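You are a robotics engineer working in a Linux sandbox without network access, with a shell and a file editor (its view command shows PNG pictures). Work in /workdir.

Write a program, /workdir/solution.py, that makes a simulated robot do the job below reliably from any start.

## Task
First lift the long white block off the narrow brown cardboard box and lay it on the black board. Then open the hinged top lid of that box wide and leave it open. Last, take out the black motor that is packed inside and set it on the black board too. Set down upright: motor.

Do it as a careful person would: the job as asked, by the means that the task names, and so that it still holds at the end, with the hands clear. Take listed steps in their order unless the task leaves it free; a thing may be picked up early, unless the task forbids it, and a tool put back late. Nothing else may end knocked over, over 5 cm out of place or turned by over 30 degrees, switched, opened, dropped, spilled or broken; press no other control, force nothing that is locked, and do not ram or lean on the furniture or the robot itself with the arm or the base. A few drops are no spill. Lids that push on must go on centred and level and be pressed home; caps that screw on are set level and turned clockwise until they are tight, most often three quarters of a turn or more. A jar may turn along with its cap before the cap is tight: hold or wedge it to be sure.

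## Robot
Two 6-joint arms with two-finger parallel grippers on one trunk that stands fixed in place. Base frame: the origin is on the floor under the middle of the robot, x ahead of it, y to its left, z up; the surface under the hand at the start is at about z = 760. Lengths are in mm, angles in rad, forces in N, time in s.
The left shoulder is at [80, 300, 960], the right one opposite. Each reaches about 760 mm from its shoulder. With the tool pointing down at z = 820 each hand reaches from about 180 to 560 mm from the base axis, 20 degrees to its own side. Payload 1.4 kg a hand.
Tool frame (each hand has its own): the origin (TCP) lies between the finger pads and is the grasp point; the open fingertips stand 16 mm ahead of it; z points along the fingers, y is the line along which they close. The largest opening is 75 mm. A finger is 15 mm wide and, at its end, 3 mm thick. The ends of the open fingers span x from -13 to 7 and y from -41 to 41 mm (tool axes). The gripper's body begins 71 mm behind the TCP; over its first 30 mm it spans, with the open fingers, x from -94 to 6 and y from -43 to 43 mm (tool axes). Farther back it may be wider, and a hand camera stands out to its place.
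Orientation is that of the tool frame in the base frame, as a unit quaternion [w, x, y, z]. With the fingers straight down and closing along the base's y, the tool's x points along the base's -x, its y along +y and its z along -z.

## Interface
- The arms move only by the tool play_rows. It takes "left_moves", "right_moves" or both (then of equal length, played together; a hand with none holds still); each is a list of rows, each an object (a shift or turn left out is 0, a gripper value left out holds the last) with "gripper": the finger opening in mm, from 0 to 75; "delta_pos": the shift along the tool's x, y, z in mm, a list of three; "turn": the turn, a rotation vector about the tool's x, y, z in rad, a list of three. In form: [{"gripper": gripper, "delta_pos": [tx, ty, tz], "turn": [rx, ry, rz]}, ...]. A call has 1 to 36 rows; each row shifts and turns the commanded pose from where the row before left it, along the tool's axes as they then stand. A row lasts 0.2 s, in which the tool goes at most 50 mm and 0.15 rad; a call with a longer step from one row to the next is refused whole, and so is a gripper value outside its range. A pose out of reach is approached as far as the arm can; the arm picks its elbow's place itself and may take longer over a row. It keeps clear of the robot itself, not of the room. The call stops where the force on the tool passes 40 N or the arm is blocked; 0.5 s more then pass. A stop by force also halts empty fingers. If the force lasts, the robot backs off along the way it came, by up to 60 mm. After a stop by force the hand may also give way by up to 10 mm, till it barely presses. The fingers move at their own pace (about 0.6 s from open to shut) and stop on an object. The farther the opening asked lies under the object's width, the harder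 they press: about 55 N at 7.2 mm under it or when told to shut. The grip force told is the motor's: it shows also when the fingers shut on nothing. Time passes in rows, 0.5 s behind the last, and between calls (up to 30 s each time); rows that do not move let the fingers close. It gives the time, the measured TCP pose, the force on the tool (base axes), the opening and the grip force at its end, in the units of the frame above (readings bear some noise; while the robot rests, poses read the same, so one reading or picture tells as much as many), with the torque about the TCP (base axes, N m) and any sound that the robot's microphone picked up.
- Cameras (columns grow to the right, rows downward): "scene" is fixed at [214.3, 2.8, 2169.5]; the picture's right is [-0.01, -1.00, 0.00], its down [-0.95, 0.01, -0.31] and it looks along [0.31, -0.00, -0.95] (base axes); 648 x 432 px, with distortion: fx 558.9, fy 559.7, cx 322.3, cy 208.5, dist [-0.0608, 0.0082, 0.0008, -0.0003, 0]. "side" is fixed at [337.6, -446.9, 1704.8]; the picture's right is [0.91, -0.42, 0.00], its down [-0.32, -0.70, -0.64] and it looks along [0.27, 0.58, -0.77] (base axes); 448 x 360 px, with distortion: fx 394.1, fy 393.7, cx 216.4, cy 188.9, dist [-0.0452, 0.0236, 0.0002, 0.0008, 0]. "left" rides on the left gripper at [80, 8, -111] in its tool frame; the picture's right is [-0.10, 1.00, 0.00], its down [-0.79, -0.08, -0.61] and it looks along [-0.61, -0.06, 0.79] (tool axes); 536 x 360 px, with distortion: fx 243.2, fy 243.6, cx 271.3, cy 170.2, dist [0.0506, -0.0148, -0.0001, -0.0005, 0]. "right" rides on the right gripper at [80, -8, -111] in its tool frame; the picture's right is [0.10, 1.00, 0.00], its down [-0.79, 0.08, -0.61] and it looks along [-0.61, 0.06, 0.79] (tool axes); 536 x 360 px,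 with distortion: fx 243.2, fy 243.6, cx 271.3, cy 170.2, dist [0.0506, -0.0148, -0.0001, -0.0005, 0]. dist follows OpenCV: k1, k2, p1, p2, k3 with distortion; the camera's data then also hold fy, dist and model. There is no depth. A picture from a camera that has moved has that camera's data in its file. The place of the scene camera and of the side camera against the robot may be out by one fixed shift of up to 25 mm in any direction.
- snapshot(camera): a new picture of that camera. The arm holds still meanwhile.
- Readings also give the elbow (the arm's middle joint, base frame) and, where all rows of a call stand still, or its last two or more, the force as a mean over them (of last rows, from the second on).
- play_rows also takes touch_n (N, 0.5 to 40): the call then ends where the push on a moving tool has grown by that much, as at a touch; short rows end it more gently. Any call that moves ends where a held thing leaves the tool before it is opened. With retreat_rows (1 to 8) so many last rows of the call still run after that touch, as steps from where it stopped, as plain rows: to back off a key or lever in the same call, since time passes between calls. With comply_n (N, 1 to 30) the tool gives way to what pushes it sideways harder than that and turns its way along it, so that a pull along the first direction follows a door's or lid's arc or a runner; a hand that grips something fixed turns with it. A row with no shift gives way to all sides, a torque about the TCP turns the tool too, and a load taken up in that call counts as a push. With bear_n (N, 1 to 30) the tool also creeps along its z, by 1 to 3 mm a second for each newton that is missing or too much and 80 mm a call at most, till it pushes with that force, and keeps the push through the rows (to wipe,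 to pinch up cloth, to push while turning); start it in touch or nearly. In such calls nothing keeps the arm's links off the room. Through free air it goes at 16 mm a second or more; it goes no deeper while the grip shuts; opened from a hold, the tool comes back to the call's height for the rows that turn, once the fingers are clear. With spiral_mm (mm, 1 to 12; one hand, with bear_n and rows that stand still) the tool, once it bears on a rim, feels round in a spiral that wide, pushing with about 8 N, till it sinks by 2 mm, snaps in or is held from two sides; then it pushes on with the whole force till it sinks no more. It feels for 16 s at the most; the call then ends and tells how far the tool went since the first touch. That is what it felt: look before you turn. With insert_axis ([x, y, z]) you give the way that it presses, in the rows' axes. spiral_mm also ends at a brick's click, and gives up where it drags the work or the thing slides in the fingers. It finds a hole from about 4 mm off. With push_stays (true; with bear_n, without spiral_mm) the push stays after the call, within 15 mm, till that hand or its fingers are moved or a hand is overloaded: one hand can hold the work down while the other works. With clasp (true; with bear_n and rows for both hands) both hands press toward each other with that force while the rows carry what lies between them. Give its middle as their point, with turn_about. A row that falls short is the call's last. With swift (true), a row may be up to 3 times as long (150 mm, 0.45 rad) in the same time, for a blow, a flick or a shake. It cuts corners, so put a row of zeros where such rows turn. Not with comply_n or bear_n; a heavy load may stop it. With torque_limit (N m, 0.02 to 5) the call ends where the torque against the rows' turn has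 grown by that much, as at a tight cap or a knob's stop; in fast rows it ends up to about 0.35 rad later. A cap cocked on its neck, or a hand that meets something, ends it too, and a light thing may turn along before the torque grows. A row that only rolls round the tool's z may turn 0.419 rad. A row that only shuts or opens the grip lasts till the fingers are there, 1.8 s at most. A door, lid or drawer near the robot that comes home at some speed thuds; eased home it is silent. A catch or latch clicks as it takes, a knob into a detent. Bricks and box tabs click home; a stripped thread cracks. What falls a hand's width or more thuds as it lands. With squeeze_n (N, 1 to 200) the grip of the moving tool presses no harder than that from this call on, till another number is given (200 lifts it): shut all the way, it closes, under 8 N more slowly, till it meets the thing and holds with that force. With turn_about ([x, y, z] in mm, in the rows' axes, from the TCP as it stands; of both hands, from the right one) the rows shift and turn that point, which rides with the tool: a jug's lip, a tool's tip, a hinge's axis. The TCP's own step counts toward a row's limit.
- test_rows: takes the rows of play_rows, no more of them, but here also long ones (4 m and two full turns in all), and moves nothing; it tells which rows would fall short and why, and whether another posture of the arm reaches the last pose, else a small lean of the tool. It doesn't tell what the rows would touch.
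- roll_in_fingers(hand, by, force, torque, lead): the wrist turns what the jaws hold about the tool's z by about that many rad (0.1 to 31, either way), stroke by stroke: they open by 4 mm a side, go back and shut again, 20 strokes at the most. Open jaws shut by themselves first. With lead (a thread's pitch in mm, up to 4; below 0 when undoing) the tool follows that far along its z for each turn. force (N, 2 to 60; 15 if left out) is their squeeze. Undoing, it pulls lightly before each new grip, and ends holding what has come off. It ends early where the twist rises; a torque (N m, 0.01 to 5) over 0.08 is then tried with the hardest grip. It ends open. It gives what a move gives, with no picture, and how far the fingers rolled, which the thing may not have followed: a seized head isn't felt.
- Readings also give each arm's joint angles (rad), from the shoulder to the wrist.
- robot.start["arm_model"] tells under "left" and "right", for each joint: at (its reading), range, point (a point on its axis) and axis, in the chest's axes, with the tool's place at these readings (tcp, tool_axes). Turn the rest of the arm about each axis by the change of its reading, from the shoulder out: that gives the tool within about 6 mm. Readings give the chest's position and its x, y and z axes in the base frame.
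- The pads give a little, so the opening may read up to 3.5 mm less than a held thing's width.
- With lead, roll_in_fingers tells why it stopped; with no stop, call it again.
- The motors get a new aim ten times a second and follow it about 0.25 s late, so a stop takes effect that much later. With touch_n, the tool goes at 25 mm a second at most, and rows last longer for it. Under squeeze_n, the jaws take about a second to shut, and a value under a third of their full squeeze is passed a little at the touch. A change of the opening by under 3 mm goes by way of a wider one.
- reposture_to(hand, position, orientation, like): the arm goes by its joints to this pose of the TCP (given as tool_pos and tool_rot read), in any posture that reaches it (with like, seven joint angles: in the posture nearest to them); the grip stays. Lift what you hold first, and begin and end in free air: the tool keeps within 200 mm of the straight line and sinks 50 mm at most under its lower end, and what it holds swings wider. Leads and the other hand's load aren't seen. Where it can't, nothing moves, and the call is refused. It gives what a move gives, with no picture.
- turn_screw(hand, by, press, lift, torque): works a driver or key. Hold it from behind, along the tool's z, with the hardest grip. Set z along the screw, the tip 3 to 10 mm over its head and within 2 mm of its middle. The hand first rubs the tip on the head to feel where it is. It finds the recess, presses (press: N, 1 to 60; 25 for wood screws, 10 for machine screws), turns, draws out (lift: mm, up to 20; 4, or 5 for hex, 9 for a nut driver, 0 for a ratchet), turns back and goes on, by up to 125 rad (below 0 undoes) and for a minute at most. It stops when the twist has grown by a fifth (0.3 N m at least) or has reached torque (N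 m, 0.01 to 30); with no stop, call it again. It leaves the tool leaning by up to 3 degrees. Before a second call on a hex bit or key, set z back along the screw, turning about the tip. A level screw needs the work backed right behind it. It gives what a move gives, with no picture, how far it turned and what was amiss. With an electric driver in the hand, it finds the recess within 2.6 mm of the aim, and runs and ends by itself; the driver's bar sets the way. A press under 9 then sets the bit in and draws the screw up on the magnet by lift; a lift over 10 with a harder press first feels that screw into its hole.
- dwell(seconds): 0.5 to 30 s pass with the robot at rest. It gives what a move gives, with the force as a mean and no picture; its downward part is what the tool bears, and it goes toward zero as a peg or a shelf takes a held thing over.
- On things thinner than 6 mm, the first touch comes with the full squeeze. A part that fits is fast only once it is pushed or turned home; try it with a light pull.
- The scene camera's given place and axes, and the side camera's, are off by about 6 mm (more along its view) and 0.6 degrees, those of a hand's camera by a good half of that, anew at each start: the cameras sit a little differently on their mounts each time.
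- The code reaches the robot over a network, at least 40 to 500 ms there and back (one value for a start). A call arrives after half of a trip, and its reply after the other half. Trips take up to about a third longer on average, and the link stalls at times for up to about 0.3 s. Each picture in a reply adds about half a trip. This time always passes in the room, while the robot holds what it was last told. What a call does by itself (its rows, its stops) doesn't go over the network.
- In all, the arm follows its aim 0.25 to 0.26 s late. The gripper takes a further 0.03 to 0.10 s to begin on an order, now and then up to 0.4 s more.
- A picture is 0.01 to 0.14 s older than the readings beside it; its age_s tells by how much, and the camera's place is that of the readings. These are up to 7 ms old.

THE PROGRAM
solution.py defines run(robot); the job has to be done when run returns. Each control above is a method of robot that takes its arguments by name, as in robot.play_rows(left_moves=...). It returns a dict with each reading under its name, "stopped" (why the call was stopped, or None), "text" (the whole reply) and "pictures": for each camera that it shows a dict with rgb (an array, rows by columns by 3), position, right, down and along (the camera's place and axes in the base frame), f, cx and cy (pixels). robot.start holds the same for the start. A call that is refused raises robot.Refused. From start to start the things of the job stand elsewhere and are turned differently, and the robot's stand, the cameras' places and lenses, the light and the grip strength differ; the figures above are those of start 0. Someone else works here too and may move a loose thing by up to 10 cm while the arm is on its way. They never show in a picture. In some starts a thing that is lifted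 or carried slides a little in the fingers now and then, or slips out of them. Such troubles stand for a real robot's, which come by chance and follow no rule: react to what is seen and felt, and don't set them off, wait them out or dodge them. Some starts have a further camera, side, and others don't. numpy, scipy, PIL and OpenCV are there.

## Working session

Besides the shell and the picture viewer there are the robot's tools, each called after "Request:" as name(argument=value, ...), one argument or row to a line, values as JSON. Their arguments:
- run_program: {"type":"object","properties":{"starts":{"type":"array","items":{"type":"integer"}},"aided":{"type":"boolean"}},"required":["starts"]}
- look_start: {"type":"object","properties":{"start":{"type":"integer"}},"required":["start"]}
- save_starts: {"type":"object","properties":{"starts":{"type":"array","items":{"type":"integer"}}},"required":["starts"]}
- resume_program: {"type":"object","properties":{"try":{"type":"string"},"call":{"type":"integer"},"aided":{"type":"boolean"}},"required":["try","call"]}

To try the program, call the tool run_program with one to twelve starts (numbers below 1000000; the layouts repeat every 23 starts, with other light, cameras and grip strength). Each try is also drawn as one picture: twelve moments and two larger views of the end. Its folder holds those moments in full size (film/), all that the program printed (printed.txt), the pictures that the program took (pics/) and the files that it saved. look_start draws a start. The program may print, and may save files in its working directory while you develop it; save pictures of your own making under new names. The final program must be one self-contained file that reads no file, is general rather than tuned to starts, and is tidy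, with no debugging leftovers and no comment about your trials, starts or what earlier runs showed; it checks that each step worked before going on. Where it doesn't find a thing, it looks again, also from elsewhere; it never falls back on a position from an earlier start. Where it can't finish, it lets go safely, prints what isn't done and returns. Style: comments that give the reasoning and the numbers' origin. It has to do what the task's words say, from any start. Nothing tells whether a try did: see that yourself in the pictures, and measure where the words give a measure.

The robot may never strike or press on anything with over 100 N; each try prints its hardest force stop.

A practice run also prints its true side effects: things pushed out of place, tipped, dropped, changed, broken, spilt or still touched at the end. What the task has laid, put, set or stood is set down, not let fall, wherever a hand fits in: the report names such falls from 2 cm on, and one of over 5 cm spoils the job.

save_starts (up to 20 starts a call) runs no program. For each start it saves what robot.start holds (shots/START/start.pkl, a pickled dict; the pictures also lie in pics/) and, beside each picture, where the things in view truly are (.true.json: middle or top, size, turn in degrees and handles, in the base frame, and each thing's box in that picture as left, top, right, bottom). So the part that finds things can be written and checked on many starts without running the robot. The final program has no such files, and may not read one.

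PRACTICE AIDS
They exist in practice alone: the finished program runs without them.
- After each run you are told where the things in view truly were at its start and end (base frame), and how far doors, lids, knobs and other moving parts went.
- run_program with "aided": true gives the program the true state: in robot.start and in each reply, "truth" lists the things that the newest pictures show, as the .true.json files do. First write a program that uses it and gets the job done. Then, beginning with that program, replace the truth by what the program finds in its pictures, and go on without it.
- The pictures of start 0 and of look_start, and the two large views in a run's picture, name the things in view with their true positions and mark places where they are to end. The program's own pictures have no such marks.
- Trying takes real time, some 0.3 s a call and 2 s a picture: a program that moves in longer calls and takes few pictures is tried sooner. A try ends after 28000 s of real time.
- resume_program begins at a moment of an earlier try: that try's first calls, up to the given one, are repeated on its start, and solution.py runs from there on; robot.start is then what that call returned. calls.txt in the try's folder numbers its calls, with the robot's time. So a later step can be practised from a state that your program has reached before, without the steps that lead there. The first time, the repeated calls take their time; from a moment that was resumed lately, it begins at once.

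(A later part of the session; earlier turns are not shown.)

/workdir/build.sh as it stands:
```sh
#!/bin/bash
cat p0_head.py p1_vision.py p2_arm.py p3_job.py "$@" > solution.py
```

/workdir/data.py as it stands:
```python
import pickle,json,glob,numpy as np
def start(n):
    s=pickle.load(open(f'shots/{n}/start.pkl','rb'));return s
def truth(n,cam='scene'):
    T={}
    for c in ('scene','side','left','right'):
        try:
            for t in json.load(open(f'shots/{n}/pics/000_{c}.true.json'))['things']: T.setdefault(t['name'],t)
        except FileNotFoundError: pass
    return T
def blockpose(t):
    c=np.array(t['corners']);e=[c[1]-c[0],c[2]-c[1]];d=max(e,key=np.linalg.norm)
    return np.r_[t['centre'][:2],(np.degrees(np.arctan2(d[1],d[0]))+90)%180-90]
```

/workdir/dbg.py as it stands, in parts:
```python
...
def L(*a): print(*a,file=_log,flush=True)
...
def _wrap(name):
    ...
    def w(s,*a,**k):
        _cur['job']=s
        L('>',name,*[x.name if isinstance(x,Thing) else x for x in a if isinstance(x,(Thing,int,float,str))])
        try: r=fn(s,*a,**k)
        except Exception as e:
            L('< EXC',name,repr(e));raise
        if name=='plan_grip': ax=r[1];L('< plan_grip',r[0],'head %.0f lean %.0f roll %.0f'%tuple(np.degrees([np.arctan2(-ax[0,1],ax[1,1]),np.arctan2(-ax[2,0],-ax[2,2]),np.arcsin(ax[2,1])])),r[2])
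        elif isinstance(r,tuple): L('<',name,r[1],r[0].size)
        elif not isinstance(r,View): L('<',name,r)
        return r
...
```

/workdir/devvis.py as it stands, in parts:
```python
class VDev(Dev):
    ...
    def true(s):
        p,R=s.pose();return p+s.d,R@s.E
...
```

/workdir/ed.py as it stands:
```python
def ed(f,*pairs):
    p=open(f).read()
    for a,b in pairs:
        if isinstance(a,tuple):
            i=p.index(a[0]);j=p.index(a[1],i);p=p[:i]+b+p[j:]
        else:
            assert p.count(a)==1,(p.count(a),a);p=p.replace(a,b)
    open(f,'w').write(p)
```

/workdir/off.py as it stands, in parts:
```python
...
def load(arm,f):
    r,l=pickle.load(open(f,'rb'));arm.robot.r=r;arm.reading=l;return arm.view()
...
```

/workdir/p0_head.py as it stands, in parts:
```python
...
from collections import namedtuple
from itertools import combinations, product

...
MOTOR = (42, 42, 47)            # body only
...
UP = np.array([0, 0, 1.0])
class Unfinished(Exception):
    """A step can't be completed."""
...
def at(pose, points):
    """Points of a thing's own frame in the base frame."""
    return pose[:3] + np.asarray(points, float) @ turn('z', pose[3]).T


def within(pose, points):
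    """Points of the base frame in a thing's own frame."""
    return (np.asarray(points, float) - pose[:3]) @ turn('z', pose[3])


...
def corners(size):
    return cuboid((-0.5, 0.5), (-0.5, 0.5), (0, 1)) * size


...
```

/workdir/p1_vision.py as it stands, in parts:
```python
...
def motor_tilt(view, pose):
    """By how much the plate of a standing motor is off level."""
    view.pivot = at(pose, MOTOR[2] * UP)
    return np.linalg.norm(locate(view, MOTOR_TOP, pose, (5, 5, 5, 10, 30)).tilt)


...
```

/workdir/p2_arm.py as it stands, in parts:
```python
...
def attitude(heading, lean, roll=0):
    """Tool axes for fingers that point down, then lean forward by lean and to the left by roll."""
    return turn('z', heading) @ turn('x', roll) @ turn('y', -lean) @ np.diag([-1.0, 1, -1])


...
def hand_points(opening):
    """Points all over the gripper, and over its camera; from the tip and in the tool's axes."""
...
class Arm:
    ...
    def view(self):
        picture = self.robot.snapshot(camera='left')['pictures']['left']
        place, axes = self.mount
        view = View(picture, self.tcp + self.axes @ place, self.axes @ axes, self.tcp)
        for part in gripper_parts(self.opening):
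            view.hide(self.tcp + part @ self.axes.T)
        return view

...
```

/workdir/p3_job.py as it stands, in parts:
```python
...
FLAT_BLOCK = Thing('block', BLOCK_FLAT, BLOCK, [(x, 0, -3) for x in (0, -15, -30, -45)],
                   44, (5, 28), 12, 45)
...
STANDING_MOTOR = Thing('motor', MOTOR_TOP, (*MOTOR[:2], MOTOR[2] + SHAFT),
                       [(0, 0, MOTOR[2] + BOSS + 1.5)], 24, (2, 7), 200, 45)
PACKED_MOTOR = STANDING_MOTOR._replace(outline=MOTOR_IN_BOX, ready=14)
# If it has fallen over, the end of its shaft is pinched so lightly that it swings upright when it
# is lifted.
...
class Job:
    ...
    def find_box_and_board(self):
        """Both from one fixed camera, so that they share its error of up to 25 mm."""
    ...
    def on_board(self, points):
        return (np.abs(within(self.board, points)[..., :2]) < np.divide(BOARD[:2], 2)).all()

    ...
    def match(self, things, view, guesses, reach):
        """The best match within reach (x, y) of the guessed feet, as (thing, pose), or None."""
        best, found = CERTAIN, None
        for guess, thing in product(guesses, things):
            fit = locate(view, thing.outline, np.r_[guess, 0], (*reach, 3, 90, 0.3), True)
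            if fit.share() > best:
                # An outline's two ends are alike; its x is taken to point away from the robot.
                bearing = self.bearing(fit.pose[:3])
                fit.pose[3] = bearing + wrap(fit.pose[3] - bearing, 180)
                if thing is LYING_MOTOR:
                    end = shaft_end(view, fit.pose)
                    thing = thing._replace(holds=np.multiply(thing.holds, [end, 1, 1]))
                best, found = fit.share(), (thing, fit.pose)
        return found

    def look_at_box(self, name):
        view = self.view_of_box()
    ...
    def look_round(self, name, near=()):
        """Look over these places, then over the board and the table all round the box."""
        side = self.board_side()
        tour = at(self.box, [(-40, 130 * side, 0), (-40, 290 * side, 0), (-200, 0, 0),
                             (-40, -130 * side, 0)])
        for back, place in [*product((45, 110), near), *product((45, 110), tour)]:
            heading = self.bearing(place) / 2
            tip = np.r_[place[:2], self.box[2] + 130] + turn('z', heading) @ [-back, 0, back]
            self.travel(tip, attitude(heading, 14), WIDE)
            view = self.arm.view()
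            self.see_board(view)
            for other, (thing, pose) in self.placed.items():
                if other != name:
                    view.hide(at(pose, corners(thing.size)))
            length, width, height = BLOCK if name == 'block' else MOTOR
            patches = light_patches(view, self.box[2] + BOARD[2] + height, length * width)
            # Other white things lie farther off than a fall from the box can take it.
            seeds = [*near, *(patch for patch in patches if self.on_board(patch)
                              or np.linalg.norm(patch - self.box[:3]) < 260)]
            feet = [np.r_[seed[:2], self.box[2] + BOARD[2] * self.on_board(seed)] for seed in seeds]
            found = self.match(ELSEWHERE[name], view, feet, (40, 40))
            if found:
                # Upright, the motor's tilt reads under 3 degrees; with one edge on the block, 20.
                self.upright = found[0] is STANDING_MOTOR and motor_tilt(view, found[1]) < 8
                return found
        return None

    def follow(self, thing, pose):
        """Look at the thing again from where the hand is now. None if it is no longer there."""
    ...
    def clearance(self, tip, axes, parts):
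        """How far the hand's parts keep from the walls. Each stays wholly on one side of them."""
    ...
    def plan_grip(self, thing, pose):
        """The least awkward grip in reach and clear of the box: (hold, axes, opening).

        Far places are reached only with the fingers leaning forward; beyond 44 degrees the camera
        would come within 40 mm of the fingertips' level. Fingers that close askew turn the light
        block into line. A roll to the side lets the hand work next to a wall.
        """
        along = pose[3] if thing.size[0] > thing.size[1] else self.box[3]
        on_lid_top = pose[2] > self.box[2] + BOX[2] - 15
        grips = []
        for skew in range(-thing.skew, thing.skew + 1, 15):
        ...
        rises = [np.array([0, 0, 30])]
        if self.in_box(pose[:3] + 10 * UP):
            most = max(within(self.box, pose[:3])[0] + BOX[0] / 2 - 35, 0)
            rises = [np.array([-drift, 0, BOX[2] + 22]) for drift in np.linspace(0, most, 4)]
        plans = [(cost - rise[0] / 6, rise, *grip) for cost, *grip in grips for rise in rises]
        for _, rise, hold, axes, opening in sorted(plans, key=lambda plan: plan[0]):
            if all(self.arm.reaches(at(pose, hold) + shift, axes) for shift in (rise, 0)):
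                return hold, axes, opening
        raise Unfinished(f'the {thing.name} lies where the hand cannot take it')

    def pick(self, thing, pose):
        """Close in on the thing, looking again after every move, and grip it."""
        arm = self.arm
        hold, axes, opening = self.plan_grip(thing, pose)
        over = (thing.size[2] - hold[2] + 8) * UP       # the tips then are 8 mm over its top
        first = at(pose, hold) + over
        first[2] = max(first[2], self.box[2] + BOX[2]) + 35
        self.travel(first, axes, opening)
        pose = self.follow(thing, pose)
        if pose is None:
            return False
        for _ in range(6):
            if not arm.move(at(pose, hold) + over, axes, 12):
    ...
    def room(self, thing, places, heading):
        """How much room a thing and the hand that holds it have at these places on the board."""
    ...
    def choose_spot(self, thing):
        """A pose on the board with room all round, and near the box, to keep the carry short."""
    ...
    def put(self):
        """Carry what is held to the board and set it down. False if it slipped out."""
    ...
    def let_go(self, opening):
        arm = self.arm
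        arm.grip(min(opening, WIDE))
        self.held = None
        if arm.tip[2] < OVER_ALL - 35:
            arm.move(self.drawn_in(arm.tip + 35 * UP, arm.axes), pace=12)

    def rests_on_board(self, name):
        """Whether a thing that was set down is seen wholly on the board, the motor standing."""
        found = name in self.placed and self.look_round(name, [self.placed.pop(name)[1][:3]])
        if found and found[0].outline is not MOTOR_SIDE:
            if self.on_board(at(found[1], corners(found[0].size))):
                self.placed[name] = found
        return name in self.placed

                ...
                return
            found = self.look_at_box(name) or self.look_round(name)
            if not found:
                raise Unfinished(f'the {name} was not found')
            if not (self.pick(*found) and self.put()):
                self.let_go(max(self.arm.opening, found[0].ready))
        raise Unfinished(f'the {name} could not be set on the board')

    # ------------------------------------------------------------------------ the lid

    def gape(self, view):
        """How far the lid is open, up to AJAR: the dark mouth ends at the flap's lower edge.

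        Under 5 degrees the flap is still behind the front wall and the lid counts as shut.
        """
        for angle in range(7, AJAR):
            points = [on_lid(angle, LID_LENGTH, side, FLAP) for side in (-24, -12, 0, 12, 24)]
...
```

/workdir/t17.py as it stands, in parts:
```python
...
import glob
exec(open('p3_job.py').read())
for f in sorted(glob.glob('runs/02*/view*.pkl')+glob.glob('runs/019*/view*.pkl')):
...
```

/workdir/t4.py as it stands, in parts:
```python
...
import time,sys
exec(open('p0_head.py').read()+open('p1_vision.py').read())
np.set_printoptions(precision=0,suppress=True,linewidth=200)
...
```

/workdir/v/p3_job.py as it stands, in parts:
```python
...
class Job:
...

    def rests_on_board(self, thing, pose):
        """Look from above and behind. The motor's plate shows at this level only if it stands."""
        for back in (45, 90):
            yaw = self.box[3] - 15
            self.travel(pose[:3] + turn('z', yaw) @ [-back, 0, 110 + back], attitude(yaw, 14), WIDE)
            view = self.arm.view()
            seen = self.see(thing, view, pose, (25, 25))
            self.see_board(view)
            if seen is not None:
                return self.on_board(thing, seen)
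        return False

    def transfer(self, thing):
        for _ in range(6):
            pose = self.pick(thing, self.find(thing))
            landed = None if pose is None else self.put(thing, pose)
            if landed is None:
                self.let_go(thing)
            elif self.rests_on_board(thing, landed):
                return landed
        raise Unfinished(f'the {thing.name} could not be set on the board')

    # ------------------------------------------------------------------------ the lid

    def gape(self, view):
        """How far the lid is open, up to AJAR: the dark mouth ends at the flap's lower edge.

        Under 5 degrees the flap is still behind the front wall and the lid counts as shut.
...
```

```bash
cd /workdir && cat > /tmp/e.py <<'E'
from ed import ed
ed('p3_job.py',
("""                # Upright, the motor's tilt reads under 3 degrees; with one edge on the block, 20.
                self.upright = found[0] is STANDING_MOTOR and motor_tilt(view, found[1]) < 8
""",""),
("""                    thing = thing._replace(holds=np.multiply(thing.holds, [end, 1, 1]))
""","""                    thing = thing._replace(holds=np.multiply(thing.holds, [end, 1, 1]))
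                # Upright, the tilt reads under 3 degrees; with one edge on the block it is 20.
                if thing is STANDING_MOTOR and motor_tilt(view, fit.pose) > 8:
                    thing = LEANING_MOTOR
"""),
("""# If it has fallen over,""","""LEANING_MOTOR = STANDING_MOTOR._replace(ready=34)
# If it has fallen over,"""),
("""        \"\"\"The least awkward grip in reach and clear of the box: (hold, axes, opening).
""","""        \"\"\"The least awkward grip in reach and clear of the box: (hold, axes, opening), or None.
"""),
("""        raise Unfinished(f'the {thing.name} lies where the hand cannot take it')

    def pick(self, thing, pose):""","""        return None

    def pick(self, thing, pose, hold, axes, opening):"""),
("""        hold, axes, opening = self.plan_grip(thing, pose)
""",""),
(("    def rests_on_board(self, name):","    # ------------------------------------------------------------------------ the lid"),'''    def rests_on_board(self, thing, pose):
        """Whether a thing that was seen is wholly on the board, the motor upright."""
        return ((thing.name == 'block' or thing is STANDING_MOTOR)
                and self.on_board(at(pose, corners(thing.size))))

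    def transfer(self, name):
        """Whatever slips out of the fingers is looked for, taken up again and properly set down."""
        for _ in range(8):
            found = name in self.placed and self.look_round(name, [self.placed.pop(name)[1][:3]])
            if found and self.rests_on_board(*found):
                break
            found = found or self.look_at_box(name) or self.look_round(name)
            if not found:
                raise Unfinished(f'the {name} was not found')
            grip = self.plan_grip(*found)
            if grip is None:
                if not self.rests_on_board(*found):
                    raise Unfinished(f'the {name} lies where the hand cannot take it')
                print(f'The {name} got on to the board without being set down, and out of reach.')
                break
            if not (self.pick(*found, *grip) and self.put()):
                self.let_go(max(self.arm.opening, found[0].ready))
        else:
            raise Unfinished(f'the {name} could not be set on the board')
        self.placed[name] = found

'''),
)
ed('p1_vision.py',
("""    view.pivot = at(pose, MOTOR[2] * UP)
""","""    view = copy(view)
    view.pivot = at(pose, MOTOR[2] * UP)
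"""))
ed('p0_head.py',("from itertools","from copy import copy\nfrom itertools"))
ed('dbg.py',("if name=='plan_grip': ax","if name=='plan_grip' and r: ax"),("L('<',name,r[1],r[0].size)","L('<',name,r[1],r[0].size,r[0].ready)"))
E
python3 /tmp/e.py; cat > t24.py <<'E'
from data import *
import sys,time
exec(open('p0_head.py').read()+open('p1_vision.py').read()+open('p2_arm.py').read()+open('p3_job.py').read())
np.set_printoptions(precision=0,suppress=True,linewidth=200)
class Fake:
    def __init__(s,n): s.start=start(n)
    def snapshot(s,camera): return s.start
for n in range(23):
    j=Job(Fake(n));j.find_box_and_board();T=truth(n)
    sh=np.r_[T['cardboard box']['centre'][:2]-j.box[:2],0,0];j.box+=sh;j.board+=sh
    t=time.time();j.kept=j.choose_spot(STANDING_MOTOR);t=time.time()-t
    bp=blockpose(T['white block']);pose=np.r_[bp[:2],875,bp[2]]
    hold,ax,op=j.plan_grip(FLAT_BLOCK,pose);lean=np.degrees(np.arctan2(-ax[2,0],-ax[2,2]))
    th=FLAT_BLOCK._replace(holds=[(-np.hypot(*hold[:2]),0,0)],lean=lean-2)
    b=j.choose_spot(th);rb=j.room(th,b[None,:3],b[3]);j.placed['block']=th,b+[8,8,0,0]
    j.lid=140;m=j.box+[0,0,3,0];hold,ax,op=j.plan_grip(PACKED_MOTOR,m);l2=np.degrees(np.arctan2(-ax[2,0],-ax[2,2]))
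    th=PACKED_MOTOR._replace(holds=[(-4,0,50.5)],lean=l2-2);s=j.choose_spot(th)
    print(n,'board',j.board[:2],'kept',j.kept[[0,1,3]],j.room(STANDING_MOTOR,j.kept[None,:3],j.kept[3]),'block %.0f'%lean,b[[0,1,3]],rb,'motor %.0f'%l2,'gap %.0f'%j.clearance(at(m,hold),ax,hand_points(14)),s[[0,1,3]],j.room(th,s[None,:3],s[3]),'%.1fs'%t)
print(cKDTree(np.zeros((0,2))).query(np.ones((2,3,2)),distance_upper_bound=60)[0])
E
python3 t24.py
```

```text
0 board [513. -75.] kept [432.  -4.   0.] [37.] block 32 [423. -91.   0.] [34.] motor 32 gap 0 [432.  -4.   0.] [37.] 0.2s
1 board [492. -98.] kept [552.  13.   1.] [12.] block 32 [444.  12.   1.] [29.] motor 32 gap 0 [474. -40.   1.] [18.] 0.1s
2 board [583. -76.] kept [575.  40.   1.] [16.] block 35 [513. -19. -19.] [13.] motor 32 gap 0 [575.  52.   1.] [26.] 0.2s
3 board [494. -95.] kept [529. -13.   0.] [13.] block 32 [419.  -7.   0.] [30.] motor 32 gap 0 [541.  -2.   0.] [26.] 0.1s
4 board [502. -83.] kept [521.  -1.   0.] [12.] block 32 [414. -56.  20.] [30.] motor 32 gap 0 [416.  32.  20.] [30.] 0.1s
5 board [587. -21.] kept [591.  95.  -1.] [23.] block 32 [564.  23.  -1.] [13.] motor 32 gap 0 [531.  98.  -1.] [24.] 0.1s
6 board [ 509. -153.] kept [480. -72.   0.] [26.] block 32 [ 415. -141.  -20.] [30.] motor 32 gap 0 [480. -72. -20.] [32.] 0.2s
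7 board [ 546. -145.] kept [531. -17.   1.] [25.] block 32 [485. -91. -19.] [28.] motor 32 gap 1 [519. -17. -19.] [22.] 0.2s
8 board [ 532. -129.] kept [538. -13.   0.] [22.] block 44 [479. -78. -40.] [28.] motor 32 gap 0 [540.  -1.   0.] [27.] 0.1s
9 board [585. -77.] kept [564.  39.   0.] [12.] block 32 [515. -20. -20.] [13.] motor 32 gap 0 [577.  51.   0.] [27.] 0.1s
10 board [ 528. -152.] kept [480. -64.   0.] [22.] block 35 [ 426. -132.  -20.] [21.] motor 32 gap 0 [481. -52.   0.] [28.] 0.1s
11 board [582. -77.] kept [574.  39.   0.] [16.] block 32 [512. -20. -20.] [13.] motor 32 gap 0 [574.  51.   0.] [27.] 0.1s
12 board [491. -98.] kept [556.  16.   1.] [23.] block 32 [436.  21.   1.] [35.] motor 32 gap 1 [506. -43.   1.] [31.] 0.1s
13 board [543. -65.] kept [556.  51.   0.] [37.] block 32 [ 462. -104.  -20.] [22.] motor 32 gap 0 [556.  51.   0.] [37.] 0.1s
14 board [ 452. -120.] kept [401. -34.  -1.] [31.] block 32 [ 373. -116.   -1.] [32.] motor 32 gap 0 [401. -34.  -1.] [31.] 0.1s
15 board [493. -83.] kept [564.  29.   1.] [25.] block 32 [387. -19.   1.] [32.] motor 32 gap 0 [425. -85.   1.] [32.] 0.1s
16 board [486. -67.] kept [536.  68.   2.] [20.] block 41 [420.  35.   2.] [30.] motor 32 gap 0 [549.  21.   2.] [31.] 0.1s
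17 board [584. -74.] kept [575.  42.   1.] [21.] block 35 [537. -30.   1.] [12.] motor 32 gap 0 [576.  54.   1.] [24.] 0.1s
18 board [474. -70.] kept [414.  19.   1.] [31.] block 32 [383. -62.   1.] [30.] motor 32 gap 0 [414.  19.   1.] [31.] 0.1s
19 board [589. -25.] kept [592.  91.   0.] [22.] block 32 [566.  19.   0.] [13.] motor 32 gap 0 [593. 103.   0.] [25.] 0.1s
20 board [ 546. -112.] kept [491. -16.  -0.] [30.] block 32 [467. -99.  -0.] [31.] motor 32 gap 0 [491. -16.  -0.] [30.] 0.1s
21 board [ 493. -116.] kept [534.  -5.   0.] [1.] block 32 [437.  -2.   0.] [17.] motor 32 gap 0 [549.  18.   0.] [14.] 0.2s
22 board [512. -81.] kept [543.   2.   1.] [13.] block 35 [434.   3.   1.] [30.] motor 32 gap 0 [445. -69.   1.] [32.] 0.2s
[[inf inf inf]
 [inf inf inf]]
```

```bash
cd /workdir && cat > t25.py <<'E'
from data import *
for n in (2,9):
    T=json.load(open(f'shots/{n}/pics/000_scene.true.json'))['things']
    print([(t['name'],t.get('centre')) for t in T if 'flag' in t['name'] or 'tape' in t['name'] or 'note' in t['name']])
exec(open('t24.py').read().split('for n in range')[0])
j=Job(Fake(2));j.box=np.array([591,160,760,0.])
for lean in range(20,45,3):
    ax=attitude(0,lean);tip=at(j.box,[-4,0,53.5]);out=[]
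    for pts in hand_points(14):
        l=within(j.box,tip+pts@ax.T);m=np.abs(l[:,1])<36
        out.append(np.hypot(l[m,0]+98,np.maximum(l[m,2]-113,0)).min())
    print(lean,np.round(out),j.clearance(tip,ax,hand_points(14)))
E
python3 t25.py; ./build.sh dbg.py; cat x2.py x5.py
```

```text
[('yellow sticky flag', [524.0, -318.0, 760.0]), ('sticky note pad', [610.0, -439.0, 769.0]), ('yellow sticky flag', [485.0, -52.0, 777.0]), ('yellow sticky flag', [549.0, -69.0, 779.0])]
[('yellow sticky flag', [524.0, -318.0, 760.0]), ('sticky note pad', [610.0, -439.0, 769.0]), ('yellow sticky flag', [485.0, -52.0, 777.0]), ('yellow sticky flag', [549.0, -69.0, 779.0])]
20 [67. 34.] 2.136363636363626
23 [63. 33.] 2.136363636363626
26 [58. 33.] 1.3988095749488139
29 [53. 33.] 0.5
32 [48. 33.] 0.5
35 [42. 34.] 0.5
38 [37. 35.] 0.5
41 [31. 36.] -0.9606822571190605
44 [26. 37.] -3.738824758814644

_touch=Job.touch_down
def tilted(job,level):
    if job.held.name!='motor' or _cur.get('tipped'): return _touch(job,level)
    _cur['tipped']=1;arm=job.arm;s=job.robot.start
    k=int(s['left_tool_pos'][0]*10+s['left_tool_pos'][1]*10+SHIFT)
    h,roll,dl=WAYS_DOWN[k%len(WAYS_DOWN)];print('tip over',h,roll,dl)
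    p=arm.tip*[1,1,0]+[0,-15,level+75];_cur['p']=p
    arm.move(p,attitude(arm.heading+h,job.lean),10)
    arm.move(p,attitude(arm.heading,job.lean+dl,roll),10)
    arm.creep(level+(48 if roll else 52));arm.grip(30);arm.move(arm.tip+60*UP,pace=10)
    return False
Job.touch_down=tilted
WAYS_DOWN=((0,-55,0),(0,0,50),(-45,-55,0),(-45,0,50),(0,55,0),(30,55,0),(-50,55,0));SHIFT=0

def restore(robot,n,f):
    class R:
        start=pickle.load(open(f'/workdir/shots/{n}/start.pkl','rb'))
        play_rows=staticmethod(robot.play_rows);snapshot=staticmethod(robot.snapshot)
    job=Job(R);_cur['job']=job;arm=job.arm;d=pickle.load(open(f,'rb'))
    arm.play([{}]);arm.twist=arm.axes.T@d['tool'];job.box,job.board=d['box'],d['board']
    arm.mount=((d['place']-d['pivot'])@d['tool'],d['tool'].T@d['axes']);return job
def run(robot):
    job=restore(robot,3,'/workdir/runs/023_start3/view023.pkl');job.lid=27;job.lid_angle()
    mv=Arm.move
    def m(s,*a,**k):
        r=mv(s,*a,**k);L('  truth',_tr(robot.snapshot(camera='scene')));robot.snapshot(camera='left');return r
    Arm.move=m
    job.push_lid()
```

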